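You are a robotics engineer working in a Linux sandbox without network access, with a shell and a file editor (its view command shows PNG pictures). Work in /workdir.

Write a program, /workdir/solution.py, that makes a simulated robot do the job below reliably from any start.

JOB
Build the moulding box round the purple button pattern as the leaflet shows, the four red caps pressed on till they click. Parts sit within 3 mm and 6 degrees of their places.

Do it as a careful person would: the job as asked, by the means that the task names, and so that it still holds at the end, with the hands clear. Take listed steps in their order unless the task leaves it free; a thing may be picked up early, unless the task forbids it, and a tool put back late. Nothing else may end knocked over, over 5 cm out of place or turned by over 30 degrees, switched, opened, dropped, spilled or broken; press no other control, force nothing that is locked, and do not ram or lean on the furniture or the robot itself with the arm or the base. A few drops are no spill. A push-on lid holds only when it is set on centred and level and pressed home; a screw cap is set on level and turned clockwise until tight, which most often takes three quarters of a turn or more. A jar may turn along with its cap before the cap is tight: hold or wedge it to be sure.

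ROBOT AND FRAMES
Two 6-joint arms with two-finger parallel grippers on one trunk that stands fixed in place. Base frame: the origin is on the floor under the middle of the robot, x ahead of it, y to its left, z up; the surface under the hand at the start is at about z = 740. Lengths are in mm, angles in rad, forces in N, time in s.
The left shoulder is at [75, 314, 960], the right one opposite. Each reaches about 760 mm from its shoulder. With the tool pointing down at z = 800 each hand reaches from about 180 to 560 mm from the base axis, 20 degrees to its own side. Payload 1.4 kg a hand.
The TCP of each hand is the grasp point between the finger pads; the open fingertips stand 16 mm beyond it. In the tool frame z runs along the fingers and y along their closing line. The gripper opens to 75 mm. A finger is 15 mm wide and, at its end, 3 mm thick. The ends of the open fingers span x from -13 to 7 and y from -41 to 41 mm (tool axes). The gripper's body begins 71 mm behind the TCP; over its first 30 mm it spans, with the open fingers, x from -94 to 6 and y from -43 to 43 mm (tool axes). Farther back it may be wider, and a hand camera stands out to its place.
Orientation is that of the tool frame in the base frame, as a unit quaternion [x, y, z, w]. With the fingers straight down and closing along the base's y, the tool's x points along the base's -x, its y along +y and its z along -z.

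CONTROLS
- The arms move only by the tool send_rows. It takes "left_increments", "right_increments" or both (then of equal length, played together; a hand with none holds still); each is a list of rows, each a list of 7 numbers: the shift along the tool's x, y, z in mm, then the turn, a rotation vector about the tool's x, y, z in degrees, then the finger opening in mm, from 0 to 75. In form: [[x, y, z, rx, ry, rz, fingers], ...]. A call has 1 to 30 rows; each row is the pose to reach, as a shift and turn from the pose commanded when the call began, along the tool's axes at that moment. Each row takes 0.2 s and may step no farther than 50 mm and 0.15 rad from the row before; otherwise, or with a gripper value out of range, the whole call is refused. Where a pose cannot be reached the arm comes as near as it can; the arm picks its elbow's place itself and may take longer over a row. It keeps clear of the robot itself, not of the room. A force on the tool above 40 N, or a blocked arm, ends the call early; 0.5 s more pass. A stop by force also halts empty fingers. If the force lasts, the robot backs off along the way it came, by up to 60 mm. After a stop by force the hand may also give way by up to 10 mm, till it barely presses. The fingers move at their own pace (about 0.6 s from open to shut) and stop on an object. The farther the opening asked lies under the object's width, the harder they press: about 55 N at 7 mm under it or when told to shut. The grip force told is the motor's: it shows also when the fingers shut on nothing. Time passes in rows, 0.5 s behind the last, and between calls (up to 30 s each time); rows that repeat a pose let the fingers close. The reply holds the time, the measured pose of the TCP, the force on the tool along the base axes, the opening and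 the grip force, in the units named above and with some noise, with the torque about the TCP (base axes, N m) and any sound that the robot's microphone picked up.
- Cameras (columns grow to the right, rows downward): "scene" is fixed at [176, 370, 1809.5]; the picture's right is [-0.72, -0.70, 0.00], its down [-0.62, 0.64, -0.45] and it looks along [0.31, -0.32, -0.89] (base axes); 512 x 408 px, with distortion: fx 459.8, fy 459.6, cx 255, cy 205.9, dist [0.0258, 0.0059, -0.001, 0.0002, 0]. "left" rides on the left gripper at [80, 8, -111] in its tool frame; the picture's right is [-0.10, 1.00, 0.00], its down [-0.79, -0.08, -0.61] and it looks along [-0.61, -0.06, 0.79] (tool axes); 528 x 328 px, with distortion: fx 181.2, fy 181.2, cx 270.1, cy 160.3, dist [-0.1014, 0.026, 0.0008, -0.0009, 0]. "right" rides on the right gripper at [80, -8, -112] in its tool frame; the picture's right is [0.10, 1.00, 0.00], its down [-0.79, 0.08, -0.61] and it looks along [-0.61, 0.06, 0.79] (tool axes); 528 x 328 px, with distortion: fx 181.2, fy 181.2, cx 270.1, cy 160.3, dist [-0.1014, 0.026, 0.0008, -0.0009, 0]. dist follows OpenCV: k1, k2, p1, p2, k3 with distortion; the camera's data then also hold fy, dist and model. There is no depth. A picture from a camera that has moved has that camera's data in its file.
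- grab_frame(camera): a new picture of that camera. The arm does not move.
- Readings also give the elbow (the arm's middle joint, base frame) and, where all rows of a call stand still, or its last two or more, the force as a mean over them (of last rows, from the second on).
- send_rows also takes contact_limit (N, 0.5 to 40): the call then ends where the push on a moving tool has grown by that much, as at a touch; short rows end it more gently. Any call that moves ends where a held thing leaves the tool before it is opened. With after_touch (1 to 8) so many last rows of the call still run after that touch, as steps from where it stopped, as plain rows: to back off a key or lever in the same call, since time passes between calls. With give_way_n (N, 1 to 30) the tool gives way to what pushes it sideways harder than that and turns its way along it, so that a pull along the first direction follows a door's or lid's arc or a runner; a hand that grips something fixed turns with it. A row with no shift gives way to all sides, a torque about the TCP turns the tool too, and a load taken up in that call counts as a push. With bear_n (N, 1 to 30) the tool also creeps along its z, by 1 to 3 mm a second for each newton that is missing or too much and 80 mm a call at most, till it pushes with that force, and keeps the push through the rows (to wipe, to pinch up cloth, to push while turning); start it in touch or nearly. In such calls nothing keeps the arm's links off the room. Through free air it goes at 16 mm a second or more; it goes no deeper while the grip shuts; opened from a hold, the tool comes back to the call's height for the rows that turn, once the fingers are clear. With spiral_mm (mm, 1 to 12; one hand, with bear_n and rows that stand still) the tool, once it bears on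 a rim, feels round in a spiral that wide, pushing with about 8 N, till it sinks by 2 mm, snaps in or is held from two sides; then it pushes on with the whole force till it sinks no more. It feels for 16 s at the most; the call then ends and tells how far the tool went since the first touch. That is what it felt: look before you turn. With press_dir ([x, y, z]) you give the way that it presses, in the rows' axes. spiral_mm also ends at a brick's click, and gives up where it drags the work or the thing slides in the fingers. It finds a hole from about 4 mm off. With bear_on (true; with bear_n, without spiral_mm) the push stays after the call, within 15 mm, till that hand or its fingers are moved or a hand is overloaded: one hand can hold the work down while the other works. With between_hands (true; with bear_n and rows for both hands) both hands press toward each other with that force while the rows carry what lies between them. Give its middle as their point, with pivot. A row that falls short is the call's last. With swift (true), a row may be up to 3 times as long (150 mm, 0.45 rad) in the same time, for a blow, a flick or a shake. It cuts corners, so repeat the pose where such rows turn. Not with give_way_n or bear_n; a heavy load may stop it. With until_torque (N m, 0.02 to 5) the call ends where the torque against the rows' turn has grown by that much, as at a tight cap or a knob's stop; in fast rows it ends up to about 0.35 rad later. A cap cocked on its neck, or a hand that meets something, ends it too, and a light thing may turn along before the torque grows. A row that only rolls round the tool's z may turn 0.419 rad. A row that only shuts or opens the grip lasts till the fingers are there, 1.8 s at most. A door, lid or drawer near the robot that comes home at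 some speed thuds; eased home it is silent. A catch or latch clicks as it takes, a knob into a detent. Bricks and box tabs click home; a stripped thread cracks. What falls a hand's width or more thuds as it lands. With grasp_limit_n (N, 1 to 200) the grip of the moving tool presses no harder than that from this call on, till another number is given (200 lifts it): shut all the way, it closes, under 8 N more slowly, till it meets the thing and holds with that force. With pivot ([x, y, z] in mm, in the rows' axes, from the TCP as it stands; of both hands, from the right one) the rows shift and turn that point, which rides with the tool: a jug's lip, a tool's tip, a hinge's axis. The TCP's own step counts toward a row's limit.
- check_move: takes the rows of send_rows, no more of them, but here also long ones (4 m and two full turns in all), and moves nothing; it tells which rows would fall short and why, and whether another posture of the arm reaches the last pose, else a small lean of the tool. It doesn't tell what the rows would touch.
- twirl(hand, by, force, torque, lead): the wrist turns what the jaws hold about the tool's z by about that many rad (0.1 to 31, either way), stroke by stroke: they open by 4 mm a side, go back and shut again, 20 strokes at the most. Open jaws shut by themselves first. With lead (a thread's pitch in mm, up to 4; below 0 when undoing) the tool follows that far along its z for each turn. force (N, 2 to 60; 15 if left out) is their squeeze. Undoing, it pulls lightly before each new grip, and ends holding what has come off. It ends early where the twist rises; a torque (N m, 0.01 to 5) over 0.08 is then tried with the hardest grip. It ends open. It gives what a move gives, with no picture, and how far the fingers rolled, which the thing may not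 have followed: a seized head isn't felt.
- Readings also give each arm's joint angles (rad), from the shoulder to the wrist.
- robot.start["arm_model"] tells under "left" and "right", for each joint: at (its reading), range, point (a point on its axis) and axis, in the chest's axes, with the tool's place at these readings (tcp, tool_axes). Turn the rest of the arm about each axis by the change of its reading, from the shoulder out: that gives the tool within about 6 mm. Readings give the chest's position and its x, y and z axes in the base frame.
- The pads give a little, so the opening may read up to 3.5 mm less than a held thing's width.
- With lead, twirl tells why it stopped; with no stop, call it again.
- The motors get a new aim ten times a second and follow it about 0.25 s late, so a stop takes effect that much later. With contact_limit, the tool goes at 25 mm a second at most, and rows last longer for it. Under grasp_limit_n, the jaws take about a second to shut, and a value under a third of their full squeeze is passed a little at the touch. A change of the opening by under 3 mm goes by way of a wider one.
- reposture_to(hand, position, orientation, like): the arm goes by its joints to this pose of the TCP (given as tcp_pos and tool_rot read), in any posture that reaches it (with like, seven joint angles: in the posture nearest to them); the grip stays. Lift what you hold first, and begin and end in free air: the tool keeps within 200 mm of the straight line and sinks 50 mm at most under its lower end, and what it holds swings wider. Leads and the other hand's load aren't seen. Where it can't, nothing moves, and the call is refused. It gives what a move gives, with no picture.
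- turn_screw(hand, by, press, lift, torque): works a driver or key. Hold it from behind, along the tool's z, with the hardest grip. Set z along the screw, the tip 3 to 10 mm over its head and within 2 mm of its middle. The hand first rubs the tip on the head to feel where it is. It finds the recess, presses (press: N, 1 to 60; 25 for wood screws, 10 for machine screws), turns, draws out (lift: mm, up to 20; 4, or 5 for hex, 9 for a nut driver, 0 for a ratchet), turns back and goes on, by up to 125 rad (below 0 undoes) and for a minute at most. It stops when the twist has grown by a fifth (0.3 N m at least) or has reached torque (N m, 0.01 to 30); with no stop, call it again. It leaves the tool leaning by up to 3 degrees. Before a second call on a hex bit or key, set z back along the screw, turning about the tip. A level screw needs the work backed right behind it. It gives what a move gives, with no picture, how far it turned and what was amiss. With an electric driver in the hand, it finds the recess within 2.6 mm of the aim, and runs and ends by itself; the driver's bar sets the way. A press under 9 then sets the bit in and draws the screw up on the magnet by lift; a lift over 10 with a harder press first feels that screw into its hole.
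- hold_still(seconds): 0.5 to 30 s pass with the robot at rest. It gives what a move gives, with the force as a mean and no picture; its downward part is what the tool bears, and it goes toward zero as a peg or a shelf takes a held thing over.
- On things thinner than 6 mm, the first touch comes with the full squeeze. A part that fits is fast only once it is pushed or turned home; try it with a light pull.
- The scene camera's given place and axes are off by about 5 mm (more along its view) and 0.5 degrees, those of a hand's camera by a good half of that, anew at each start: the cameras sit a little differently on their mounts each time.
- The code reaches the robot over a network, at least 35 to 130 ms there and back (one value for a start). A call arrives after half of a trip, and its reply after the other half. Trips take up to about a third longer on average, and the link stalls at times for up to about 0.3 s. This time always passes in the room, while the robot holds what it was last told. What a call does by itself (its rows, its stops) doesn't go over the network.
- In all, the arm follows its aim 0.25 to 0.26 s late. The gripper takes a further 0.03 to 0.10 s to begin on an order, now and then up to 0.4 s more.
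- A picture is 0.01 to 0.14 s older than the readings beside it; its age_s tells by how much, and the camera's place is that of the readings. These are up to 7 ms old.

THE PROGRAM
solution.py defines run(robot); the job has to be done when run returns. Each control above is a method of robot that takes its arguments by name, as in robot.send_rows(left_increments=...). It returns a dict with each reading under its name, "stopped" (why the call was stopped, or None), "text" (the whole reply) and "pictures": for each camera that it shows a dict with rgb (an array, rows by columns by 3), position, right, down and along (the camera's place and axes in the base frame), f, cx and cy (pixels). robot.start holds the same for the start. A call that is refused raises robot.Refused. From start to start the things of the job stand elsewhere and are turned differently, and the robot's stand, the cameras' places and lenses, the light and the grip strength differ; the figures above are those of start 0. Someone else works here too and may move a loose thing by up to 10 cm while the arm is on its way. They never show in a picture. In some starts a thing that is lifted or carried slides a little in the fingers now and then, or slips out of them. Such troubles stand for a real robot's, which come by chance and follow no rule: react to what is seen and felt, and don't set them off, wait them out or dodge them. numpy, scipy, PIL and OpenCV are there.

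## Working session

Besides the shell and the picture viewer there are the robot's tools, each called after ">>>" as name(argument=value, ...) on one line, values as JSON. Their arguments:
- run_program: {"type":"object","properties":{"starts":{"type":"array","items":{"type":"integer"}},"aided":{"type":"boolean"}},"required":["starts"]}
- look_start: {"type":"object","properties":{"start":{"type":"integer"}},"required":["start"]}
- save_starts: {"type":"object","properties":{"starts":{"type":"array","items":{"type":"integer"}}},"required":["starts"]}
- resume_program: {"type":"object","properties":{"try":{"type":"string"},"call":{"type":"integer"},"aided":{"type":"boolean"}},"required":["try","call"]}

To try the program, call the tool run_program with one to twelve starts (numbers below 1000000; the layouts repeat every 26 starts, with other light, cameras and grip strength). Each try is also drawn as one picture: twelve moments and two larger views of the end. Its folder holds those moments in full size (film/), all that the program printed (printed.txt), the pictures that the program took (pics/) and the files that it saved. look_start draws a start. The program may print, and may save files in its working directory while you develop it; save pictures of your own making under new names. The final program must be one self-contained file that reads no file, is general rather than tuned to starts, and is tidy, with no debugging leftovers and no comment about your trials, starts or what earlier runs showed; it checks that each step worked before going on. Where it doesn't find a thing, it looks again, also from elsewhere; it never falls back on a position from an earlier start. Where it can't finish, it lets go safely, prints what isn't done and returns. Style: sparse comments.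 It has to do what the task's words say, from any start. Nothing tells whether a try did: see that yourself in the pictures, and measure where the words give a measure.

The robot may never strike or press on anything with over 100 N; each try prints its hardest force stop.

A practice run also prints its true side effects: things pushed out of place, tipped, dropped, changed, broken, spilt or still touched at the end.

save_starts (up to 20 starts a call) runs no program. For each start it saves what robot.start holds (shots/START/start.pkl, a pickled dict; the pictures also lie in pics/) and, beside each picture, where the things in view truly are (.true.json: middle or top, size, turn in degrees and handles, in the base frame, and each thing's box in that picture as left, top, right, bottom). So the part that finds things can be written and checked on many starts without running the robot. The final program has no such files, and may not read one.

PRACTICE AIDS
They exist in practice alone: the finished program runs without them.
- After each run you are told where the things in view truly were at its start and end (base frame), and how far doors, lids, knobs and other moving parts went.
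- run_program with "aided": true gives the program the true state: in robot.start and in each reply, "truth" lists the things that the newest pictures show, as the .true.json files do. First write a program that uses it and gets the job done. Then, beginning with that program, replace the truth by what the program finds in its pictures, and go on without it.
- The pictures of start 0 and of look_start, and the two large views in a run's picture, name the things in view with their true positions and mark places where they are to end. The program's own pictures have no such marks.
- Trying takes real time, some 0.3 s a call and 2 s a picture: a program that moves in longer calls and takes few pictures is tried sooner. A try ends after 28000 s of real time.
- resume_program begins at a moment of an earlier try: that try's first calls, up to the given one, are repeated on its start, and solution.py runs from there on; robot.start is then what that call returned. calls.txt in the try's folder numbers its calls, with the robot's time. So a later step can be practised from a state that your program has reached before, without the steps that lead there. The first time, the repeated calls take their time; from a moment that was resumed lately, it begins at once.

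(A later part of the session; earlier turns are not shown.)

```bash
cd /workdir; cat src/3_kit.py src/7_cell.py
```

```text
# ---------------------------------------------------------------- the kit
# All places are in the base's frame: its middle at board level, x toward the leaflet, y toward the wall racks.

BENCH_LEVEL, TABLE, PLATE, POCKET, POST, STUD, WALL, NOTCH = 748.5, -8.5, 20.0, 15.3, 68.0, 6.8, 47.5, 40.7
POSTS = [(52, 68), (52, -68), (-52, 68), (-52, -68)]
PEGS = [(0, 54), (0, -54)]
RACKS, RACK_Y, RAIL = {"short wall": (-90, -30), "notched wall": (30, 90)}, 245, 11.8
RAILS = [(-90, 34.8), (-30, 34.8), (30, 49.9), (90, 49.9)]
RELIEF = [[(-29, -11), (-29, 11), (-9, 0)]] + [[(x, -11), (x, 11), (x + 7, 11), (x + 7, -11)] for x in (8, 20)]
PINCH, TIP_CORNERS = np.array([0, 0, 9.0]), np.array([(5.7, 0, 15.3), (-6, 0, 15.3)])
PAD = np.array([(x, 0, z) for z in range(-21, 16, 3) for x in range(-15, 6, 2) if x > 0.93 * z - 20.5])
QUARTERS = list(itertools.product((-1, 1), (-1, 1)))


def board_shape():
    solids = [box((-199.6, 329.1), (-369.3, 369.3), (TABLE, 0), "board"),
              box((-230, 700), (-800, 800), (-40, TABLE), "table", marked=False),
              box((27.1, 62.9), (-217.9, -182.1), (0, 25.9), "wood"),
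              Solid([(x + d, y, z) for x, z in ((132.2, 6.2), (283.1, 268.4)) for y in (-209.7, 209.7) for d in (0, 2)],
                    "paper")]
    for s, t in QUARTERS:
        solids.append(box((s * 85.9, s * 95.4), (t * 75.8, t * 110.4), (0, 7.85), "wood"))
        solids.append(box((s * 60.8, s * 95.4), (t * 100.8, t * 110.4), (0, 7.85), "wood"))
    for (x, half), s in itertools.product(RAILS, (-1, 1)):
        solids.append(box((x + s * 3.7, x + s * 11.3), (RACK_Y - half, RACK_Y + half), (0, RAIL), "wood"))
    return Shape(solids)


def base_shape():
    def peg(x, y, z):
        return lathe([(3, z), (3, z + STUD - 1.5), (1.8, z + STUD)], "steel", (x, y, 0), 8, marked=False)

    long, wide, half, slot = 99.87, 84.85, 11.87, 3.5
    solids = [box((-wide, wide), (-long, long), (0, POCKET), "plate")] + [peg(x, y, PLATE) for x, y in PEGS]
    for s in (-1, 1):
        solids.append(box((s * 27.8, s * wide), (-long, long), (0, PLATE), "plate"))
        solids.append(box((-wide, wide), (s * 40.8, s * long), (0, PLATE), "plate"))
    for x, y in POSTS:
        solids.append(peg(x, y, POST))
        for along_x, along_y in (((-4.9, half),) * 2, ((slot, half), (-half, half)), ((-half, half), (slot, half)),
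                                 ((-half, -slot),) * 2):
            solids.append(box(x + np.sign(x) * np.array(along_x), y + np.sign(y) * np.array(along_y),
                              (PLATE, POST), "post"))
    return Shape(solids)


def finger_solids(width):
    slices = [(15.3, 3.0, -6, -0.2), (-8.8, 7.0, -28.3, 0.7), (-50, 24, -60, 2.2), (-62, 27, -94, 2.2)]
    return [Solid([(x, s * (width / 2 + y), z) for z, outer, back, inner in slices[i:i + 2]
                   for x in (5.7, back) for y in (inner, outer)], "finger", marked=i < 2)
            for i in range(3) for s in (-1, 1)]


PALM = box((-94, 8), (-50, 50), (-170, -62), "finger", marked=False)
HAND_CAMERA = [box((66, 102), (-24, 24), (-134, -96), "finger", 8, False),
               box((8, 80), (-12, 12), (-165, -112), "finger", 4, False)]


@functools.lru_cache(None)
def hand_shape(half_millimetres):
    return Shape(finger_solids(half_millimetres / 2) + [PALM])


@functools.lru_cache(None)
def hand_points(width):
    """Points on the hand, with the room that each should keep."""
    spacings = [4, 4, 9, 9, 18, 18, 25, 12, 20]
    points = np.vstack([s.skin(d) for s, d in zip(finger_solids(width) + [PALM] + HAND_CAMERA, spacings)])
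    return points, np.interp(-points[:, 2], [0, 60], [1.0, 5.0])


def leanings(axis, step):
    """Orientations of the tool all round a closing line."""
    z = Y if axis[2] else -Z
    return [turn(y, lean) @ np.array([np.cross(y, z), y, z]).T for lean in range(-180, 180, step) for y in (axis, -axis)]


Grasps = collections.namedtuple("Grasps", "poses widths costs slants")


class Kind:
    """A sort of part. Its frame stands in the middle of its foot, with x along its length.

    grips: (centre, closing axis, width, degrees that the jaws may be aslant, cost). A centre off the middle plane is
    for a wall that lies on that face, and tells where the fingertips' lowest corner goes.
    entry: the height from which it is let into its seat. lets: (height, roll, pitch, cost) at which it may be let go.
    """

    def __init__(self, name, solids, middle, spins, rests, grips, entry, lets):
        self.name, self.shape, self.middle = name, Shape(solids), np.array([0, 0, middle])
        self.grips, self.entry = grips, entry
        self.colour = STUFF[solids[0].stuff]
        self.radius = np.linalg.norm(self.shape.corners - self.middle, axis=1).max()
        self.round = spins > 2
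        self.points = np.vstack([s.skin(min(6, self.radius / 4)) for s in solids if s.marked]
                                + [self.shape.corners] * (name in RACKS))
        self.spins = np.array([frame(R=turn(Z, a)) for a in np.arange(spins) * 360 / spins])
        self.rests = [np.eye(3)] + [turn(axis, degrees) for axis, degrees in rests]
        self.lets = np.unique(np.vstack([np.array([(0, 0, 0, 0)] + lets) * [1, s, s, 1] for s in (-1, 1)]), axis=0)

    def admits(self, grasp, width):
        """Whether the opened hand keeps clear of the part."""
        points, room = hand_points(round(width + 6))
        return all((self.shape.clearance(apply(grasp, points[some]), 8) > room[some]).all()
                   for some in (slice(0, None, 9), slice(None)))

    def padded(self, grasp, width, slack=0.0):
        """How many points of the pad that has fewer lie on the part."""
        pads = np.vstack([PAD + s * (width / 2 - 1) * Y for s in (-1, 1)])
        return (self.shape.clearance(apply(grasp, pads), 9) < slack).reshape(2, -1).sum(1).min()

    def grasps(self):
        """The tool poses, in the part's frame, that the grips allow."""
        rows = []
        for centre, axis, width, slant, cost in self.grips:
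            face = np.sign(centre[1]) * Y
            for R in leanings(axis, 6):
                pose = frame(centre, R) @ frame(-TIP_CORNERS[np.argmax(TIP_CORNERS @ (face @ R))] if face.any() else -PINCH)
                if (not face.any() or face @ R[:, 2] > 0.55) and self.admits(pose, width):
                    rows.append((pose, width, cost, slant))
        return Grasps(*map(np.array, zip(*rows)))

    def spare_grasps(self):
        """Tool poses all over the part, for when it has fallen awkwardly."""
        rows = []
        for solid, axis in itertools.product(self.shape.solids, [Y] if self.round else [X, Y, Z]):
            size = np.ptp(solid.corners, axis=0)
            width = size @ axis
            if width > 60 or not solid.marked or STUFF[solid.stuff] != self.colour:
                continue
            steps = [np.linspace(-s / 2, s / 2, 1 + (s > 0) * (2 + int(s / 20))) for s in size * (1 - axis)]
            for spot, R, depth in itertools.product(itertools.product(*steps), leanings(axis, 15), (1, 7)):
                pose = frame(solid.centre + spot, R) @ frame(depth * Z - TIP_CORNERS.mean(0))
                hold, pinch = self.padded(pose, width), apply(pose, PINCH)
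                if hold > 3 and not (self.round and abs(pinch[0]) > 4.5) and self.admits(pose, width):
                    play = sum(3 * (self.padded(pose @ frame(-back * Z), width) > 3) for back in (3, 6, 9))
                    slant = np.clip(math.degrees(2 * play / width), 2, 20)
                    rows.append((pose, width, 3 + 30 / hold + norm(pinch - self.middle) / 20, slant))
        return Grasps(*map(np.array, zip(*rows)))


def kit():
    over, sides = (X, 180), [(X, 90), (X, -90)]
    relief = [Solid([(x, y, z) for x, y in ring for z in (16, 18)], "purple", False) for ring in RELIEF]
    thick, faces, ears = (-2.87, 2.87), (-1.3, 1.3), (-39.25, 39.25)
    wall_lets, pitches = [(8, 0, 0, 0.6), (16, 0, 0, 1), (16, 2, 0, 1.6), (24, 2, 0, 3)], [(0, 0, 5, 1), (0, 0, 10, 3)]
    kinds = [
        Kind("pattern", [box((-39.95, 39.95), (-26.95, 26.95), (0, 16), "purple", 0.7)] + relief, 8, 1, [over] + sides,
             [((x, 0, z), Y, 54, 10, abs(x) / 30 + (z > 14) * 0.3) for x in (-24, -12, 0, 12, 24) for z in (14, 16)],
             PLATE - POCKET, [(0, 4, 0, 0.7), (0, 8, 0, 2), (0, 12, 0, 4)]),
        Kind("cone", [lathe([(7.87, 0), (7.87, 12.6), (5.25, 19.25), (4.4, 19.9)], "green")], 10, 36, [sides[0], over],
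             [((x, 0, z), Y, 16, 12, cost)
              for x, z, cost in ((0, 8, 0.5), (0, 11, 0), (0, 13, 0.3), (0, 15, 1), (0, 17, 2), (3.5, 9, 2))],
             STUD, pitches + [(2.5, 0, 0, 1), (2.5, 0, 5, 2)]),
        Kind("notched wall", [box((-62.5, 62.5), thick, (0, NOTCH), "blue", 0.6)]
             + [box((s * 15.9, s * 62.5), thick, (0, WALL), "blue", 0.6) for s in (-1, 1)], 23, 2, sides + [over],
             [((x, 0, z), Y, 6, 18, abs(x) / 40 + (z > 30) * 0.2) for x in (-24, -12, 0, 12, 24) for z in (29, 36)]
             + [((x, 0, z), X, 46.5, 3, 1.2 + (z - 50) / 2) for x in ears for z in (48.7, 50, 50.7)]
             + [((x, y, z), X, 46.5, 2, z - 40) for x in ears for y in faces for z in (45, 46.7, 48.3)]
             + [((x, y, WALL / 2), Z, WALL, 2, 2) for x in (-30, 30) for y in faces],
             POST - PLATE, wall_lets),
        Kind("short wall", [box((-46.4, 46.4), thick, (0, WALL), "blue", 0.7)], 23.7, 2, [sides[0], (Y, 90)],
             [((x, 0, z), Y, 6, 18, abs(x) / 40 + (z - 36) / 20) for x in range(-30, 31, 10) for z in (36, 43)]
             + [((x, y, WALL / 2), Z, WALL, 2, 2) for x in (-30, -10, 10, 30) for y in faces],
             POST - PLATE, wall_lets),
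        Kind("cap", [lathe([(13.8, 0), (13.8, 12.9), (12.8, 13.9)], "red")], 7, 36, [over, sides[0]],
             [((0, 0, z), Y, 28, 12, cost) for z, cost in ((3, 1), (7, 0.6), (11, 0), (12.5, 0.4))], STUD, pitches),
        Kind("bridge", [box((-66.2, 66.2), (-15, 15), (4, 20.4), "grey")]
             + [box((s * 57.1, s * 66.2), (-15, 15), (0, 20.4), "grey") for s in (-1, 1)]
             + [lathe([(6.8, 3.9), (6.8, 20.5)], "hole", facets=16)], 12, 2, sides + [over],
             [((x, 0, z), Y, 30, 24, abs(x) / 30 + (z - 14) / 10) for x in (-30, -15, 0, 15, 30) for z in (14, 18)],
             WALL - NOTCH, [(0, 5, 0, 1), (0, 10, 0, 3)]),
        Kind("pin", [lathe([(3.95, 0), (5.75, 3), (5.75, 51)], "yellow", facets=16),
                     lathe([(5.75, 50.5), (12.7, 58.2), (12.7, 70.8), (12, 71.5)], "yellow")], 52, 36, [sides[0], over],
             [((0, 0, z), Y, 26, 12, cost) for z, cost in ((66, 0), (68, 0.3))], 45, [(10, 0, 0, 0.5), (20, 0, 0, 1)]),
    ]
    return {kind.name: kind for kind in kinds}


BOARD, BASE, KINDS = board_shape(), base_shape(), kit()


# ---------------------------------------------------------------- looking round

class Cell:
    """The robot at its bench."""

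    SURVEY = {"left": [(-20, 40), (30, 245), (-150, 130), (-120, 310)],
              "right": [(-20, -40), (70, -290), (-150, -120), (-130, -330)]}

    def __init__(self, robot):
        self.robot, self.bench = robot, Bench()
        self.arms = [Arm(robot, side) for side in SIDES]
        self.scene_pose, self.scene_balance = None, np.ones(3)

    def other(self, arm):
        return self.arms[arm is self.arms[0]]

    def home(self, arm):
        """A posture beside the bench, out of the other arm's and the scene camera's way."""
        sign = 1 if arm.side == "left" else -1
        return arm.kin.solve(frame((215, sign * 520, 975), tool_down(sign * 35)))

    def park(self, arm):
        if norm(arm.q - self.home(arm)) > 0.15:
            arm.travel(arm.tool(self.home(arm)), self.bench.ground())
        arm.synced = False  # a stop of the other arm would reset this one's command too

    def move(self, arm, pose, width=None):
        self.park(self.other(arm))
        return arm.travel(pose, self.bench.ground(), width)

    def overview(self):
        """A picture from the scene camera, fitted to the bench."""
        picture = Picture(self.robot.grab_frame(camera="scene")["pictures"]["scene"], self.scene_balance)
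        if self.scene_pose is not None:
            picture.pose = self.scene_pose
            picture.robot = [body for arm in self.arms for body in arm.bodies(True)]
        return picture

    def orient(self):
        """Find the base in the scene camera's picture, else in the hands'."""
        for arm in self.arms:
            arm.follow(np.linspace(arm.q, self.home(arm), 10)[1:])
            arm.repose(self.home(arm))
        scene = self.overview()
        for picture in itertools.chain([scene], map(self.glance, self.arms)):
            picture.pose = inverse(find_base(picture)) @ picture.read
            swivel = np.r_[np.cross(Z, picture.pose[:3, 3]), Z] * 0.05
            spread = spread_of((10, 10, 6), 0.5 if picture is scene else 4) + np.outer(swivel, swivel)
            fit = self.bench.register(picture, spread)
            if fit.quality > 0.45:
                picture.pose = inverse(fit.motion) @ picture.pose
                break
        else:
            raise Trouble("the base was not found")
        stand = picture.pose @ inverse(picture.read)
        for arm in self.arms:
            arm.calibration.stand = stand.copy()
        self.scene_pose = scene.pose = stand @ scene.read
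        self.scene_balance = self.bench.white_balance(scene, self.scene_balance)

    def glance(self, arm):
        """A hand camera's picture of the bench from high up, before anything is known."""
        sign = 1 if arm.side == "left" else -1
        arm.follow(np.linspace(arm.q, arm.kin.solve(frame((400, sign * 190, 1030), tool_down(-sign * 15, 30))), 16)[1:])
        return arm.shoot()

    def look(self, arm, touching=False):
        """A picture from the hand, fitted to the bench. With the hand free it also improves the arm's calibration."""
        picture = arm.shoot()
        picture.pose, spread = arm.calibration.expect(arm.q, arm.way)
        picture.robot = arm.bodies()
        at_base = over_base(arm.tool()[:3, 3], 5) and arm.tool()[2, 3] < 180
        fit = self.bench.register(picture, spread + touching * spread_of(1.2, 0.5), at_base)
        picture.fitted = fit.quality > 0.55 and fit.count > 30
        if not picture.fitted:
            note('  unfitted', fit.quality, fit.count)  #dbg
            fit = self.bench.register(picture, spread + spread_of(4, 1.5))
            picture.fitted = fit.quality > 0.65 and fit.count > 50
            arm.calibration.spread[-6:, -6:] += spread_of(4, 1.5) * (picture.fitted and not touching)
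        if picture.fitted:
            correction = inverse(fit.motion)
            if not touching:
                arm.calibration.update(gap(correction @ picture.pose, picture.pose), fit.spread)
            picture.pose, picture.robot = correction @ picture.pose, [body.moved(correction) for body in picture.robot]
            arm.balance = self.bench.white_balance(picture, arm.balance)
            picture.rebalance(arm.balance)
        picture.tool = picture.pose @ inverse(arm.mount)
        note('look', arm.side, 'q', fit.quality, fit.count, deg(fit.nudge), 'sd', deg(np.sqrt(fit.spread.diagonal()))); keep(picture, arm, self.bench)  #dbg
        return picture

    def vantage(self, arm, target, distance, part, unlike):
        """A pose from which the hand's camera sees the target past the fingers, and not as some earlier pictures did."""
        ground, shoulder = self.bench.ground(), apply(arm.calibration.stand, arm.kin.base)
        choices = np.array(list(itertools.product(range(-60, 61, 20), range(-10, 51, 10), (1, 1.25, 1.6))))
        sight = unit([-0.33, 0, 0.94])
        poses = np.array([frame(target, tool_down(heading(target - shoulder) + off, lean))
                          @ frame(-arm.mount[:3, 3] - sight * distance * far) for off, lean, far in choices])
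        slack = arm.kin.slack(arm.rough_joints(poses))
        points = placed(poses, arm.points())
        room = ground.clearance(points).min(1)
        cost = np.abs(choices - [0, 10, 1]) @ [0.01, 0.02, 2] + np.maximum(0.3 - slack, 0) * 10 + (24 - room) / 4
        cost += 100 * ((slack < 0.12) | (room < 12) | (apply(inverse(arm.calibration.stand), points)[..., 0].min(1) < 120))
        eyes = (poses @ arm.mount)[:, :3, 3]
        line = target + (eyes - target)[:, None] * np.linspace(0.05, 0.6, 40)[:, None]
        cost += 5 * (self.bench.ground(part).clearance(line).min(1) < 2)
        for picture in unlike:
            cost += 4 * np.maximum(unit(eyes - target) @ unit(picture.pose[:3, 3] - target) - 0.8, 0) / 0.2
        return poses[cost.argmin()] if cost.min() < 100 else None

    def view(self, arm, target, distance, part=None, width=None, unlike=()):
        """A fitted picture of a place, or None."""
        pose = self.vantage(arm, np.array(target, float), distance, part, unlike)
        if pose is None:
            return None
        self.move(arm, pose, width)
        picture = self.look(arm)
        return picture if picture.fitted else None

    def survey(self):
        """Calibrate both arms and find the loose parts."""
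        pictures = []
        for arm in self.arms:
            for target, width in zip(self.SURVEY[arm.side], (75, 40, 8, 24)):
                picture = self.view(arm, (*target, 10), 300, width=width)
                if picture:
                    arm.fit_fingers(picture, self.bench.bodies())
                    pictures.append(picture)
        self.park(self.arms[1])
        walls = self.bench.standing()
        self.bench.discover(pictures + [self.overview()])
        for wall in walls:
            self.bench.identify(wall, [wall.pose], pictures)

    def nearest_first(self, place):
        return sorted(self.arms, key=lambda arm: norm(apply(arm.calibration.stand, arm.kin.base) - place))

    def study(self, part):
        """Look closely at a part from two sides, to learn how it lies."""
        pictures, distance = [], 150 + part.kind.radius
        note('STUDY', part.kind.name, part.middle)  #dbg
        for arm, farther in itertools.product(self.nearest_first(part.middle), (0, 0, 70)):
            if len(pictures) < 2:
                pictures += filter(None, [self.view(arm, part.middle, distance + farther, part, 75, pictures)])
        if pictures:
            self.bench.reconsider(part, pictures)
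        part.sure = part.pose is not None

    def views(self, place=None):
        """Pictures of a place, then of the whole bench from above and from ever nearer."""
        for arm in () if place is None else self.nearest_first(place):
            yield self.view(arm, np.r_[place[:2] + RNG.normal(size=2) * 8, 10], 200, width=75)
        for arm in self.arms:
            self.park(arm)
        yield self.overview()
        for distance, arm in itertools.product((280, 220, 180), self.arms):
            for target in self.SURVEY[arm.side]:
                yield self.view(arm, np.r_[target + RNG.normal(size=2) * 40, 10], distance, width=75)

    def search(self, part, place=None):
        """Look for a missing part until it shows."""
        for picture in filter(None, self.views(place)):
            self.bench.discover([picture])
            if part.pose is not None:
                return
```

```bash
cd /workdir; cat src/5_bench.py src/6_arm.py
```

```text
# ---------------------------------------------------------------- the bench

class Part:
    """A part's pose, the pictures that have shown it there, and whether that is enough to grasp it by."""

    def __init__(self, kind, pose=None, fell=False):
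        self.kind, self.fell, self.seat, self.relief = kind, fell, None, ()
        self.leniency = 0.0  # mm of their usual room that the fingers may do without to get at it
        self.put(pose)

    def put(self, pose):
        self.pose, self.sightings, self.sure = pose, [], False

    @property
    def middle(self):
        return apply(self.pose, self.kind.middle)

    @property
    def upright(self):
        return self.pose[2, 2] > 0.8

    def body(self, marked=False):
        return Body(self.kind.shape, self.pose, marked)


def varied(kind, pose, nudges):
    """The pose nudged about the part's middle in several ways."""
    motions = np.tile(np.eye(4), (len(nudges), 1, 1))
    middle = apply(pose, kind.middle)
    motions[:, :3, :3] = Rotation.from_rotvec(nudges[:, 3:]).as_matrix()
    motions[:, :3, 3] = middle + nudges[:, :3] - motions[:, :3, :3] @ middle
    return motions @ pose


def dropped(kind, poses, ground):
    poses = poses.copy()
    poses[..., 2, 3] += ground.lift(placed(poses, kind.points))
    return poses


def settled(kind, pose, ground):
    """The pose in which the part comes to rest if it may tip but not slide."""
    a = np.arange(16) * math.pi / 8
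    tips = np.vstack([np.zeros(6), np.c_[np.zeros((16, 3)), np.cos(a), np.sin(a), 0 * a]])
    for degrees in (5, 2, 0.7):
        for _ in range(9):
            options = dropped(kind, varied(kind, pose, tips * math.radians(degrees)), ground)
            best = np.argmin(options[:, 2, :3] @ kind.middle + options[:, 2, 3] + 0.01 * tips.any(1))
            pose = options[best]
            if best == 0:
                break
    up = pose[:3, np.abs(pose[2, :3]).argmax()]
    if angle(up, Z * up[2]) < 1.3:
        pose = dropped(kind, varied(kind, pose, np.r_[0, 0, 0, rotvec(swing(up, Z * up[2]))][None])[0], ground)
    return pose


def racked(kind, pose):
    """The pose squared up in the rack that the part stands in; None if it stands in none."""
    for (x, _), spin in itertools.product(RAILS, kind.spins) if kind.name in RACKS else ():
        rack = frame((x, np.clip(pose[1, 3], RACK_Y - 95, RACK_Y + 95), 0), turn(Z, 90)) @ spin
        if norm(gap(pose, rack)[:3]) < 5 and norm(gap(pose, rack)[3:]) < 0.2:
            return rack
    return None


def over_base(place, margin=0):
    return bool((np.abs(place[:2]) < np.add((85, 100), margin)).all())


def find_base(picture):
    """A rough frame of the base in the robot's, from the colours of the plate, the racked walls and the board."""
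    light, board = picture.features[..., 0], picture.coloured("board")
    blue = np.clip((np.median(picture.warm) - picture.warm - 0.25) * 3, 0, 1)
    white = np.clip((light - cv2.GaussianBlur(light, (0, 0), 25)) * 4, -1, 1)
    around = [(x, y, 0) for x in range(-180, 120, 30) for y in range(-350, 351, 50) if abs(x) > 100 or abs(y) > 110]
    clues = [(blue, 3.0, [(x, RACK_Y + y, 38) for x, _ in RAILS for y in range(-40, 41, 16)]),
             (white, 1.0, [(x, y, PLATE) for x in range(-75, 76, 25) for y in range(-90, 91, 30)]),
             (-white, 0.7, [(x, y, 55) for x, y in POSTS]), (board, 1.0, around)]
    places = np.array(list(itertools.product(range(360, 760, 10), range(-300, 301, 10), [BENCH_LEVEL])))
    images = [cv2.GaussianBlur(image, (0, 0), 2) for image, _, _ in clues]
    options = []
    for degrees in range(-24, 25, 6):
        score = np.full(len(places), -abs(degrees) / 200)
        for image, (_, weight, points) in zip(images, clues):
            uv = picture.pixels(places[:, None] + np.array(points) @ turn(Z, degrees).T)
            score += weight * (sample(image, uv) * picture.inside(uv)).mean(1)
        options.append((score.max(), degrees, score.argmax()))
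    _, degrees, best = max(options)
    return frame(places[best], turn(Z, degrees))


class Bench:
    """What is known of the things on the bench."""

    def __init__(self):
        counts = {"pattern": 1, "cone": 2, "cap": 4, "bridge": 1, "pin": 1}
        self.parts = [Part(KINDS[name]) for name, count in counts.items() for _ in range(count)]
        self.parts += [Part(KINDS[name], frame((x, RACK_Y, 0), turn(Z, 90))) for name in RACKS for x in RACKS[name]]
        self.fixture = Ground([Body(BOARD), Body(BASE)])

    def standing(self, *skip):
        return [part for part in self.parts if part.pose is not None and part not in skip]

    def bodies(self, *skip):
        return [Body(BOARD), Body(BASE)] + [part.body() for part in self.standing(*skip)]

    def ground(self, *skip):
        return Ground([part.body() for part in self.standing(*skip)], self.fixture)

    def register(self, picture, spread, base_only=False):
        """Fit the picture's camera to the board and the base."""
        bodies = self.bodies()
        bodies[0].marked, bodies[1].marked = not base_only, True
        doubt = 180 * math.sqrt(spread[3:, 3:].trace() + spread[:3, :3].trace() / max(picture.pose[2, 3], 150) ** 2)
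        doubt *= picture.focal[0] / 180
        searches = (WIDE, NARROW) if doubt > 6 else (NARROW,) if doubt > 2.5 else ()
        return Fit([(picture, bodies, picture.robot)], picture.pose[:3, 3], spread, (4, 3, 2)[not searches:], searches)

    def white_balance(self, picture, before):
        """Gains that give the board its known colour, if enough of it shows."""
        uv = picture.grid(16).reshape(-1, 2)
        _, body, stuff, _ = cast(picture.pose[:3, 3], picture.rays(uv), self.bodies() + picture.robot)
        seen = sample(picture.raw, uv)[(body >= 0) & (stuff == STUFF.index("board"))]
        seen = seen[(seen.max(1) < 250) & (seen.min(1) > 25)]
        if len(seen) < 25:
            return before
        gains = np.array(COLOURS["board"]) / np.median(seen / seen.sum(1, keepdims=True), axis=0)
        return gains / gains.mean()

    def patches(self, part, place, pictures):
        others = self.bodies(part)
        return [Patch(p, part.kind, place, others) for p in pictures if p.inside(p.pixels(place), -10)]

    def shows(self, picture, part):
        """Shares of the part's silhouette in which the picture has its colour, and has not."""
        return sum((patch.tally(part.pose) for patch in self.patches(part, part.middle, [picture])), np.zeros(2))

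    def blobs(self, picture, kind):
        """Pixels in the middle of spots of a part's colour that nothing known accounts for."""
        bodies = self.bodies() + picture.robot
        mask = np.uint8(picture.coloured(kind.colour))
        if kind.colour == "grey":
            stuff, light = picture.stuff(bodies), picture.features[..., 0]
            dark = np.uint8(light < cv2.medianBlur(np.uint8(light * 36), 51) / 36 - 0.12)
            tinted, pale = (cv2.erode(np.uint8(made_of(stuff, *names)), np.ones((7, 7)))
                            for names in (("board", "wood", "blue", "purple"), ("table", "plate")))
            mask = cv2.morphologyEx(mask & (tinted | pale & dark), cv2.MORPH_OPEN, np.ones((3, 3)))
        _, labels, stats, _ = cv2.connectedComponentsWithStats(mask)
        for label in 1 + np.argsort(-stats[1:, 4])[:40]:
            uv = RNG.permutation(np.argwhere(labels == label))[:50, ::-1].astype(float)
            eye, rays = picture.pose[:3, 3], picture.rays(uv)
            depth, body, stuff, _ = cast(eye, rays, bodies)
            new = (body >= 0) & ~made_of(stuff, kind.colour, "paper", "finger")
            if new.mean() > 0.3:
                behind = np.median(eye + rays[new] * depth[new, None], axis=0)
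                area = stats[label, 4] * new.mean() / np.linalg.norm(picture.slopes(behind), 2) ** 2
                if area > 0.2 * kind.radius ** 2 and behind[0] < 300 and abs(behind[1]) < 600:
                    yield uv[new].mean(0), min(max(behind[2], 0), PLATE)

    def guesses(self, part, picture, uv, level, pictures):
        """The resting poses near a spot that match the silhouettes in all pictures, best first."""
        kind, ground = part.kind, self.ground(part)
        options = []
        for rest in kind.rests:
            height = -((kind.points - kind.middle) @ rest[2]).min()
            place = picture.on_level(uv, level + height)
            patches = self.patches(part, place, pictures)
            if not patches:
                continue
            spins = [0] if kind.round and abs(rest[2, 2]) > 0.9 else range(0, 360 if kind.round else 180, 15)
            atop = picture.on_level(uv, POST + height)
            poses = np.array([frame(at, turn(Z, a) @ rest) @ frame(-kind.middle)
                              for at in [place] + [atop] * over_base(atop) for a in spins])
            for rounds in range(7):
                poses = dropped(kind, poses, ground)
                poses = poses[np.argsort(-sum(patch.scores(poses) for patch in patches))[:3]]
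                if rounds in (2, 4):
                    poses = np.array([settled(kind, pose, ground) for pose in poses])
                sigma = np.array([1, 1, 0, 0, 0, 0.7 / kind.radius]) * kind.radius / 3 * 0.6 ** rounds
                poses = np.vstack([varied(kind, pose, np.vstack([np.zeros(6), RNG.normal(size=(14, 6)) * sigma]))
                                   for pose in poses])
            pose = settled(kind, poses[0], ground)
            tallies = np.array([patch.tally(pose) for patch in patches])
            matches = tallies[:, 0].max() > 0.2 and tallies[:, 0].sum() > 2.5 * tallies[:, 1].sum()
            score = sum(patch.scores(pose[None])[0] for patch in patches)
            options.append((matches * max(score, 0) * (1.15 if rest[2, 2] > 0.9 else 1), len(options), pose))
        best = max(options, default=[0])[0]
        poses = [pose for score, k, pose in sorted(options, reverse=True) if best > 0 and (score > 0.7 * best or k == 0)]
        lying = [pose for pose in poses if kind.round and abs(pose[2, 2]) < 0.5][:1]
        return poses + [settled(kind, varied(kind, pose, math.pi * np.eye(6)[5:])[0], ground) for pose in lying]

    def discover(self, pictures):
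        """Look in these pictures for the parts whose places aren't known."""
        found = {}
        for picture, kind in itertools.product(pictures, KINDS.values()):
            missing = [part for part in self.parts if part.kind is kind and part.pose is None]
            for uv, level in self.blobs(picture, kind) if missing else ():
                poses = self.guesses(missing[0], picture, uv, level, pictures)
                if poses:
                    part = missing.pop(0)
                    part.put(poses[0])
                    part.relief, found[part] = (), poses
                    note('found', kind.name, part.middle, angle(poses[0][:3, 2], Z))  #dbg
                    if not missing:
                        break
        for part, poses in found.items():
            self.identify(part, poses, pictures)

    def sighting(self, part, picture):
        """A picture with all else that stands in it."""
        return picture, self.bodies(part) + picture.robot

    def measure(self, part, sightings, spread, searches=()):
        """Fit the part's edges; its pose is taken over if they agree."""
        fit = Fit([(picture, [part.body(True)], others) for picture, others in sightings], part.middle, spread,
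                  (4, 3, 2), searches)
        if fit.quality > 0.5:
            before, part.pose = part.pose, fit.motion @ part.pose
            if part.kind.round:
                part.pose[:3, :3] = swing(before[:3, 2], part.pose[:3, 2]) @ before[:3, :3]
        return fit

    def measure_resting(self, part, sightings, doubt, searches=()):
        """Fit a loose part in a pose in which it can rest."""
        rack = racked(part.kind, part.pose)
        if rack is not None:
            part.pose = rack
            return self.measure(part, sightings, spread_of((0.8, 1.5 * doubt, 0.3), (0.3, 1, 0.6)), searches)
        fit = self.measure(part, sightings, spread_of((doubt, doubt, 0.6), (2, 2, 2 * doubt)), searches)
        rest = settled(part.kind, part.pose, self.ground(part))
        if fit.quality > 0.5 and angle(rest[:3, 2], part.pose[:3, 2]) < 5 and abs(rest[2, 3] - part.pose[2, 3]) < 3:
            part.pose, level = rest, np.abs(rest[2, :3]).max() > 0.9999
            fit = self.measure(part, sightings, spread_of((2, 2, 0.15 if level else 0.6), (0.3, 0.3, 3) if level else 2))
        return fit

    def identify(self, part, poses, pictures):
        """Of some guesses at a part's pose, take the one whose edges show best in the pictures."""
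        part.put(poses[0])
        sightings = [self.sighting(part, p) for p in pictures if p.fitted and p.inside(p.pixels(part.middle), -10)]
        sightings = sorted(sightings, key=lambda s: len(Edges(s[0], [part.body(True)] + s[1]).uv))[-3:]
        options = []
        stages = [(3, (), True), (6, (WIDE, NARROW), True), (3, (NARROW, NARROW), False), (9, (WIDE, NARROW), True),
                  (8, (WIDE, NARROW), False)]
        for doubt, searches, resting in stages if len(sightings) > 1 else stages[:2 * len(sightings)]:
            for rank, pose in enumerate(poses):
                part.pose = pose
                if resting:
                    fit, odd = self.measure_resting(part, sightings, doubt, searches), 0.0
                else:
                    fit = self.measure(part, sightings, spread_of(doubt, 15), searches)
                    lifts = [ground.lift(apply(part.pose, part.kind.points)) for ground in (self.fixture, self.ground(part))]
                    odd = 0.07 + 0.04 * max(lifts[0], -lifts[1], min(lifts[1], 2))
                showing = [s for s, share in zip(sightings, fit.shares) if share > 0.55]
                merit = fit.closeness * bool(showing) - 0.01 * (rank + doubt) - 0.08 * (part.pose[2, 2] < 0.7) - odd
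                options.append((merit, len(options), part.pose, showing))
                note('  identify', part.kind.name, doubt, merit, np.array(fit.shares), part.middle, angle(part.pose[:3, 2], Z))  #dbg
            if max(options)[0] > 0.62:
                break
        part.put(poses[0])
        if options and max(options)[0] > 0.35:
            merit, _, part.pose, part.sightings = max(options)
            part.sure = len(part.sightings) > 1 and merit > 0.55 and part.upright

    def read_relief(self, part, picture):
        """Turn the pattern end for end if its relief says so. One that has fallen and shows none lies face down."""
        if part.kind.name != "pattern" or abs(part.pose[2, 2]) < 0.8:
            return
        over = frame(2 * part.kind.middle, turn(X, 180))
        pose = part.pose if part.pose[2, 2] > 0 else part.pose @ over
        part.relief = np.r_[part.relief, relief_evidence(picture, pose)]
        note('relief', part.relief.sum(), len(part.relief), part.relief[-7:])  #dbg
< truncated lines 275-375 >
...     return pose, self.design @ self.spread @ self.design.T

    def update(self, nudge, spread):
        prior = self.design @ self.spread @ self.design.T
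        gain = np.linalg.solve(prior, self.design @ self.spread).T
        self.spread -= gain @ (prior - spread) @ gain.T
        stand, lens, offset, sag, play, local = (gain @ nudge).reshape(6, 6)
        self.stand = pivoted(apply(self.stand, self.kin.base), stand) @ self.stand
        self.lens = pivoted(np.zeros(3), lens) @ self.lens
        self.offset, self.sag = self.offset + offset, self.sag + sag
        self.play, self.local = self.play + play, self.local + local


class Trouble(Exception):
    pass


class Dropped(Exception):
    pass


class Arm:
    """One arm, moved joint by joint with its friction allowed for. Poses are true ones, in the base's frame."""

    def __init__(self, robot, side):
        self.robot, self.side, self.reply = robot, side, robot.start
        self.kin = Kinematics(robot.start["arm_model"][side], robot.start["chest position"])
        self.q = self.kin.joints_of(robot.start, side)
        self.command, self.synced, self.way = self.q.copy(), False, np.zeros(6)
        self.kicks = np.array([[-3, -5, -1, -15, -10, -6], [3, 5, 1, 15, 10, 6]]) / 1000
        self.width, self.snapped, self.barred = 75.0, False, []
        self.read_mount = inverse(self.kin.pose(self.q)) @ Picture(robot.start["pictures"][side]).read
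        self.mount, self.mount_spread = self.read_mount.copy(), spread_of(3, 0.3)
        self.calibration = Calibration(self.kin, np.eye(4), self.read_mount.copy())
        self.balance = np.ones(3)
        self.held, self.in_hand, self.anchor, self.held_width = None, None, None, 0.0

    @property
    def opening(self):
        return self.reply[self.side + "_width"]

    def grips(self, width):
        return width - 4.5 < self.opening < width + 1.5

    def tool(self, q=None):
        return self.calibration.camera(self.q if q is None else q, self.way) @ inverse(self.mount)

    def rough_joints(self, poses, least_bend=0.0):
        c = self.calibration
        return self.kin.solve(inverse(c.stand) @ poses @ self.mount @ inverse(c.lens), least_bend) - c.usual

    def joints(self, pose):
        """The readings at which the tool has this pose, or comes nearest to it."""
        q, c = self.rough_joints(pose, 0.2), self.calibration
        for _ in range(2):
            error = gap(self.tool(q), c.stand @ self.kin.pose(q + c.usual) @ c.lens @ inverse(self.mount))
            q = self.rough_joints(nudged(pose, -error), 0.2)
        return np.clip(q, self.kin.low + 0.05, self.kin.high - 0.05)

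    def bodies(self, links=False):
        """The hand as its own camera sees it, or the whole arm."""
        tool = self.tool()
        bodies = [Body(hand_shape(round(2 * self.opening)), tool)]
        if self.held:
            bodies.append(Body(self.held.kind.shape, tool @ self.in_hand))
        if links:
            joints = apply(self.calibration.stand, self.kin.chain(self.q)[1])
            bodies += [Body(LINK, frame(a, swing(Z, b - a))) for a, b in zip(joints[1:3], joints[2:4])]
            bodies.append(Body(WRIST, tool))
        return bodies

    def points(self, width=None):
        points = hand_points(round(max(self.opening, self.width) if width is None else width))[0]
        return np.vstack([points, apply(self.in_hand, self.held.kind.points)]) if self.held else points

    def lag(self, way, q=None):
        """How far the command must lead joints that go up (1) or down (-1), or hold still (0)."""
        load = self.kin.loads(self.q if q is None else q)[1]
        band = LAGS + np.outer([-0.0033, 0.0018], np.eye(6)[1]) * load
        return band.mean(0) + way * (band[1] - band[0]) / 2

    def take(self, reply):
        before, self.reply, self.q = self.q, reply, self.kin.joints_of(reply, self.side)
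        self.way = np.clip(self.way + (self.q - before) / 0.003, -1, 1)
        self.listen(reply)

    def listen(self, reply):
        self.snapped |= any(line.startswith("heard") and "snap" in line for line in reply["text"].splitlines())
        return reply

    def repose(self, q):
        """Go to a posture by its absolute pose; unlike plain rows, this leaves the commanded pose exactly known."""
        T = self.kin.pose(q)
        try:
            self.take(self.robot.reposture_to(hand=self.side, position=T[:3, 3].tolist(), like=np.insert(q, 2, 0).tolist(),
                                              orientation=Rotation.from_matrix(T[:3, :3]).as_quat().tolist()))
        except self.robot.Refused:
            return
        self.command, self.synced = (self.q.copy(), False) if self.reply["stopped"] else (q, True)

    def send(self, commands, width=None, gently=False):
        """Play joint commands as rows. False if the robot cut them short."""
        self.width = self.width if width is None else float(np.clip(width, 0, 75))
        rows, done = [], True
        for a, b in zip([self.command, *commands], commands):
            step = gap(self.kin.pose(b), self.kin.pose(a))
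            count = max(math.ceil(max(norm(step[:3]) / 44, norm(step[3:]) / 0.13)), 1)
            rows += list(np.linspace(a, b, count + 1)[1:])
        while rows and done:
            start, batch, rows = inverse(self.kin.pose(self.command)), rows[:30], rows[30:]
            steps = [start @ self.kin.pose(q) for q in batch]
            increments = [[*T[:3, 3].tolist(), *np.degrees(rotvec(T[:3, :3])).tolist(), self.width] for T in steps]
            self.take(self.robot.send_rows(**{self.side + "_increments": increments}, **({"give_way_n": 30} if gently else {})))
            done = not self.reply["stopped"] and "out of reach" not in self.reply["text"]
            self.command, self.synced = (batch[-1], self.synced) if done else (self.q.copy(), False)
        if not done:
            self.repose(self.q + self.lag(0))
        if self.held and self.opening < 2:
            raise Dropped
        return done

    def follow(self, path, width=None, gently=False, rest=False):
        """Move along joint angles, each command leading by the friction of the way that its joint goes."""
        at, way, commands = self.q.copy(), np.zeros(6), []
        for q in path:
            step = q - at
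            moving = (np.abs(step) > 0.003) | (step * way > 0)
            at, way = np.where(moving, q, at), np.where(moving, np.sign(step), way)
            commands.append(at + self.lag(way, at))
        done = self.send(commands + commands[-1:] + [at + self.lag(0, at)] * rest, width, gently)
        self.way = np.where(way != 0, way, self.way)
        return done

    def rest(self, width=None):
        """Take the drive out of the joints, so that nothing springs when the fingers open or shut."""
        self.send([self.q + self.lag(0)], gently=True)
        if width is not None:
            self.send([self.command], width)

    def kick(self, change):
        """Move joints by a few milliradians with short pulses past their friction."""
        q, wanted = self.q, np.abs(change) > 0.0008
        row, gain = (change > 0).astype(int), np.array([0.9, 0.8, 0.8, 0.55, 0.45, 0.5])
        pulse = np.where(wanted, q + self.lag(np.sign(change)) + self.kicks[row, range(6)] + change / gain, q + self.lag(0))
        lead = [np.r_[pulse[:3], (q + self.lag(0))[3:]]] * int(wanted[:3].any())
        self.send(lead + [pulse, q + change + self.lag(0)], gently=True)
        short = np.clip((change - (self.q - q)) / gain, -0.006, 0.006)
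        self.kicks[row, range(6)] += 0.25 * short * (wanted & (np.abs(change) < 0.012))
        note('kick', change * 1000, (self.q - q) * 1000)  #dbg

    def slopes(self, point):
        """How a point on the tool shifts, and the tool turns, with each joint."""
        stand = self.calibration.stand
        _, points, axes = self.kin.chain(self.calibration.angles(self.q, self.way))
        axes = axes @ stand[:3, :3].T
        return np.vstack([np.cross(axes, apply(self.tool(), point) - apply(stand, points)).T, axes.T])

    def errors(self, goal, point, tolerance, above=None):
        """How far the tool is from a pose in shares of the tolerance, and how each joint changes that.

        With above, the tool is to wait that much higher, where the shoulder alone can bring it to the pose.
        """
        J, error = self.slopes(point), gap(goal @ frame(point), self.tool() @ frame(point))
        scale = np.diag(1 / tolerance)
        if above is not None:
            arc = J[:, 1] / J[2, 1]
            error, scale = error + arc * above, scale @ (np.eye(6) - np.outer(arc - np.eye(6)[2], np.eye(6)[2]))
        return scale @ error, scale @ J

    def settle(self, goal, point, tolerance, above=None, tries=8):
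        """Bring the tool within the tolerance of a pose, with the wrist alone where that will do.

        Returns what is left of the error, in shares of the tolerance.
        """
        history, zeal = [], np.ones(6)
        while True:
            error, J = self.errors(goal, point, tolerance, above)
            note('settle', error * tolerance * [1, 1, 1, 57, 57, 57])  #dbg
            history.append(np.abs(error).max())
            blocked = len(history) > 3 and min(history[-3:]) > max(0.85 * history[-4], 5)
            if history[-1] < 1 or len(history) > tries or blocked:
                return history[-1]
            for joints in ([3, 4, 5], [2, 3, 4, 5], [1, 3, 4, 5], [0, 3, 4, 5], [1, 2, 3, 4, 5], range(6)):
                change, some = np.zeros(6), J[:, joints]
                change[joints] = np.linalg.solve(some.T @ some + np.eye(len(joints)) / 0.06 ** 2, some.T @ error)
                if np.abs(error - J @ change).max() < 0.7:
                    break
            before, step = self.q, change / zeal
            if np.abs(step).max() > 0.022:
                self.follow([self.q + step * share for share in (0.3, 0.55, 0.8, 1)], gently=True, rest=True)
            else:
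                self.kick(step)
            overshoot = (self.q - before) / np.where(np.abs(change) > 0.008, change, np.inf)
            zeal *= np.where(overshoot > 1.5, np.minimum(overshoot, 2), 1)

    def plunge(self, point, depth):
        """Let a point on the tool down by the shoulder alone, so that the other joints keep their aim."""
        step = np.eye(6)[1] * -depth / self.slopes(point)[2, 1]
        self.follow([self.q + step * share for share in (0.3, 0.55, 0.8, 1)], gently=True)

    def wiggle(self, point, drive):
        """Bear down by the shoulder while the wrist shakes off its friction, so that a chamfer can guide the part."""
        base = self.q + self.lag(np.eye(6)[1]) + np.eye(6)[1] * -drive / self.slopes(point)[2, 1]
        swing = np.array([0, 0, 0, 44, 35, 27]) / 1000
        signs = [(1, 1, 1), (-1, 1, -1), (-1, -1, 1), (1, -1, -1), (1, 1, -1), (1, -1, 1), (-1, -1, -1), (-1, 1, 1), (0, 0, 0)]
        self.send([base + swing * np.r_[0, 0, 0, s] for s in signs], gently=True)

    def lower(self, goal, beyond=0.0, pace=4.0):
        """Go straight down to a pose, and aim some millimetres beyond it."""
        heights = np.arange(-beyond, self.tool()[2, 3] - goal[2, 3] - pace / 2, pace)[::-1]
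        return self.follow([self.joints(shifted(goal, h * Z)) for h in heights if h > -beyond] +
                           [self.joints(shifted(goal, -beyond * Z))], gently=True)

    def slide(self, goal):
        """Go to a nearby pose in a straight line."""
        start, step = self.tool(), gap(goal, self.tool())
        shares = np.linspace(0, 1, 2 + int(norm(step[:3]) / 7))[1:]
        return self.follow([self.joints(nudged(start, step * share)) for share in shares], gently=True)

    def press(self, point, forces):
        """Push down at a point on the tool with these forces in turn."""
        q, give = self.q, GIVE * (self.slopes(point)[2] / -1000)
        push = [q + self.lag(np.sign(give) * np.minimum(np.abs(give) * force / 0.02, 1)) + give * force for force in forces]
        self.send(push + push[-1:])
        note('press', forces[-1], (self.q - q) * 1000, self.reply[self.side + '_contact_force'])  #dbg

    def column(self, pose, rise):
        """Joint angles from a pose straight up, in growing steps."""
        count = math.ceil(math.sqrt(rise / 1.6))
        return [self.joints(shifted(pose, rise * (k / count) ** 1.6 * Z)) for k in range(1, count + 1)]

    def travel(self, goal, ground, width=None):
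        """Go straight up, across at a height that clears everything, and straight down."""
        ends, points = (self.tool(), goal), self.points()
        if width is not None:
            points = np.vstack([points, self.points(width)])
        floors = [apply(T, points)[:, 2].min() for T in ends]
        sweep = np.linalg.norm(apply(ends[0], points) - apply(ends[1], points), axis=1).max()
        options = []
        for level in np.arange(max(min(floors), 90) if sweep > 90 else min(floors), max(*floors, 220) + 13, 12):
            rises = [max(level - floor, 0) for floor in floors]
            a, b = (self.joints(shifted(T, rise * Z)) for T, rise in zip(ends, rises))
            across = np.linspace(a, b, 2 + int(sweep / 20))
            room = ground.clearance(placed(np.array([self.tool(q) for q in across]), points)).min()
            options.append((-room + level / 100, rises, a, b))
            if room >= min(4 + sweep / 4, 22):
                options = options[-1:]
                break
        _, rises, a, b = min(options, key=lambda option: option[0])
        count = math.ceil(max(sweep / 32, np.abs(b - a).max() / 0.08, 1))
        across = [a + (b - a) * (1 - math.cos(math.pi * k / count)) / 2 for k in range(1, count + 1)]
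        down = self.column(goal, rises[1])[::-1][1:] + [self.joints(goal)]
        up = self.column(ends[0], rises[0])
        if not self.synced:
            if up:
                self.follow(up)
            self.repose(a + self.lag(0))
            up = []
        arrived = self.follow(up + across + down, width)
        if arrived:
            self.repose(self.command)
        return arrived

    def shoot(self):
        picture = Picture(self.listen(self.robot.grab_frame(camera=self.side))["pictures"][self.side], self.balance)
        self.q = self.kin.refine(self.q, picture.read @ inverse(self.read_mount))
        return picture

    def fit_fingers(self, picture, bodies):
        """Refine where the camera sits on the hand from the fingers' outline."""
        tool = self.tool()
        R, doubtful = twice(tool[:3, :3]), self.mount_spread[0, 0] > 1
        fingers, picture.robot = Body(picture.robot[0].shape, tool, True), []
        fit = Fit([(picture, [fingers], bodies)], tool[:3, 3], R @ self.mount_spread @ R.T, (4, 3, 2),
                  (NARROW,) * int(doubtful))
        if fit.quality > 0.6 and fit.count > 40:
            self.mount, self.mount_spread = inverse(fit.motion @ tool) @ picture.pose, R.T @ fit.spread @ R
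        picture.robot = self.bodies()
```

```bash
cd /workdir; cat w/build.sh w/final.sh w/s.sh w/r.sh; cat src/x_log.py; cat w/d5.py
```

```text
cat src/[1-8]_*.py src/x_log.py src/9_job.py $1 > solution.py; python3 -m py_compile solution.py && wc -l solution.py
cat src/[1-9]_*.py | grep -v '#dbg$' > solution.py; python3 -m py_compile solution.py && wc -l solution.py
awk -F'[][ ]' -v a=${2:-0} -v b=${3:-99999} '$2>=a && $2<=b' runs/$1/trace.txt | grep -E "=====|FETCH|DELIVER|PECK|FEEL|CHECK|TEXT|DROPPED|gone|found|shut|Error|Trouble|SLID|unfitted|UNSEATED|NO ROUTE|INSPECT|STUDY|HANDOVER|offered|TOSS" | cut -c1-170
awk -F'[][ ]' -v a=${2:-0} -v b=${3:-99999} '$2>=a && $2<=b' runs/$1/trace.txt | grep -vE "${4:-xxxx}" | cut -c1-${5:-130}


import pickle, time, traceback
np.set_printoptions(precision=2, suppress=True, linewidth=220)
class Tap:
    """Development only: records every call."""
    def __init__(self, robot):
        self.inner, self.start, self.Refused, self.log, self.calls = robot, robot.start, robot.Refused, [('start', {}, robot.start)], 0
        self.file = open('trace.txt', 'w'); self.t = 0; self.truth = robot.start.get('truth'); self.kept = {}
    def __getattr__(self, name):
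        if name.startswith('__'): raise AttributeError(name)
        def call(**kw):
            if self.calls > BUDGET: raise KeyboardInterrupt('budget')
            r = getattr(self.inner, name)(**kw); self.log.append((name, kw, r)); self.calls += 1
            self.t = r.get('time_s', self.t)
            if name == 'grab_frame': self.truth = r.get('truth')
            extra = [l for l in r['text'].split('\n') if not l.startswith(('left_', 'right_', 'left joints', 'right joints', 'time_s', 'chest', 'truth', 'stops so far')) and name != 'grab_frame']
            if extra: note('TEXT', ' | '.join(extra)[:400])
            return r
        return call
    def __reduce__(self): return (str, ('tap',))
TAP = None; BUDGET = 1300
def note(*a):
    if TAP: print(f'[{TAP.calls} {TAP.t:.0f}s]', *[f'{x:.2f}' if isinstance(x, float) else x for x in a], file=TAP.file, flush=True)
def keep(picture, arm, bench):
    if TAP: TAP.kept[TAP.calls] = dict(pose=picture.pose, side=arm and arm.side, tool=arm and picture.pose @ inverse(arm.mount), opening=arm and arm.opening, q=arm and arm.q, balance=arm and arm.balance,
        held=arm and arm.held and (arm.held.kind.name, arm.in_hand), parts=[(p.kind.name, p.pose, p.seat is not None) for p in bench.parts])
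def logged(f):
    def run(robot):
        global TAP
        TAP = Tap(robot)
        try: f(TAP)
        except BaseException:
            note(traceback.format_exc()); print(traceback.format_exc()[-600:])
        finally:
            pickle.dump((TAP.log, TAP.kept), open('log.pkl', 'wb')); print('cpu', round(time.process_time()), 'calls', TAP.calls)
    return run
def deg(v): return np.asarray(v) * [1, 1, 1, 57.3, 57.3, 57.3]
def _picture(data, balance, state):
    p = Picture.__new__(Picture); p.raw = np.float32(data); p.rebalance(balance); vars(p).update(state); return p
Picture.__reduce__ = lambda p: (_picture, (np.uint8(p.raw), p.rgb.sum((0, 1)) / p.raw.sum((0, 1)), {k: v for k, v in vars(p).items() if k not in ('raw', 'rgb', 'features', 'warm', 'tint')}))
def _kind(name): return KINDS[name]
class _P(pickle.Pickler):
    def persistent_id(self, o): return 'robot' if isinstance(o, Tap) else ('kind', o.name) if isinstance(o, Kind) else ('cls', o.__name__) if (isinstance(o, type) or o is _picture) and globals().get(o.__name__) is o else ('cls', 'BOARD') if o is BOARD else ('cls', 'BASE') if o is BASE else ('shape', [k.name for k in KINDS.values() if k.shape is o][0]) if isinstance(o, Shape) and any(k.shape is o for k in KINDS.values()) else None
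class _U(pickle.Unpickler):
    def persistent_load(self, i): return TAP if i == 'robot' else KINDS[i[1]] if i[0] == 'kind' else KINDS[i[1]].shape if i[0] == 'shape' else globals()[i[1]]
def checkpoint(job):
    fixture, job.bench.fixture = job.bench.fixture, None; k = sum(p.seat is not None for p in job.bench.parts)
    with open(f'state_{k}_{TAP.calls}.pkl', 'wb') as f: _P(f).dump(job)
    job.bench.fixture = fixture
def restore(path):
    job = _U(open(path, 'rb')).load(); job.bench.fixture = Ground([Body(BOARD), Body(BASE)])
    if TAP: TAP.calls = int(path.split('_')[-1][:-4]); open(f'first_{TAP.calls}', 'w')
    return job


_follow, _fill, _release, TOSS = Arm.follow, Job.fill, Route.release, {}
def _fill2(self, name, seat):
    if 'rng' not in TOSS:
        TOSS['rng'] = np.random.default_rng(int(self.robot.start['pictures']['left']['rgb'].sum()) + SALT)
    TOSS['on'] = COUNTS.get(name, 0)
    if name in SKIP: return
    for again in (1, 0):
        n = TOSS['on']
        try: return _fill(self, name, seat)
        except Trouble:
            if n - TOSS['on'] < 2 or not again: raise
def _release2(self, *a):
    out = _release(self, *a); TOSS['final'] = out[2]; return out
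def _follow2(self, path, width=None, gently=False, rest=False):
    if self.held and TOSS.get('on') and TOSS.get('final') and len(path) > 10 and not gently:
        TOSS['on'] -= 1; TOSS['final'] = False; rng = TOSS['rng']
        k = int(len(path) * rng.uniform(0.1, 1.0))
        note('TOSS', self.held.kind.name, k, len(path))
        _follow(self, path[:k])
        if self.held.kind.name not in RACKS and rng.random() < 0.5:
            _follow(self, self.column(self.tool(), max(145 - self.tool()[2, 3], 5)))
            _follow(self, np.linspace(self.q, np.clip(self.q + [0, 0, 0, 0, 0, rng.uniform(-1.5, 1.5)], self.kin.low + 0.2, self.kin.high - 0.2), 12)[1:])
        self.send([self.command], self.held_width + 18)
        _follow(self, self.column(self.tool(), 15))
        raise Dropped
    return _follow(self, path, width, gently, rest)
Arm.follow, Job.fill, Route.release, Job.inspect = _follow2, _fill2, _release2, lambda self: None
BUDGET, SALT, COUNTS, SKIP = 1000, 1, {'notched wall': 2, 'short wall': 0}, ('pattern', 'cone', 'cap', 'pin', 'bridge', 'short wall')
```

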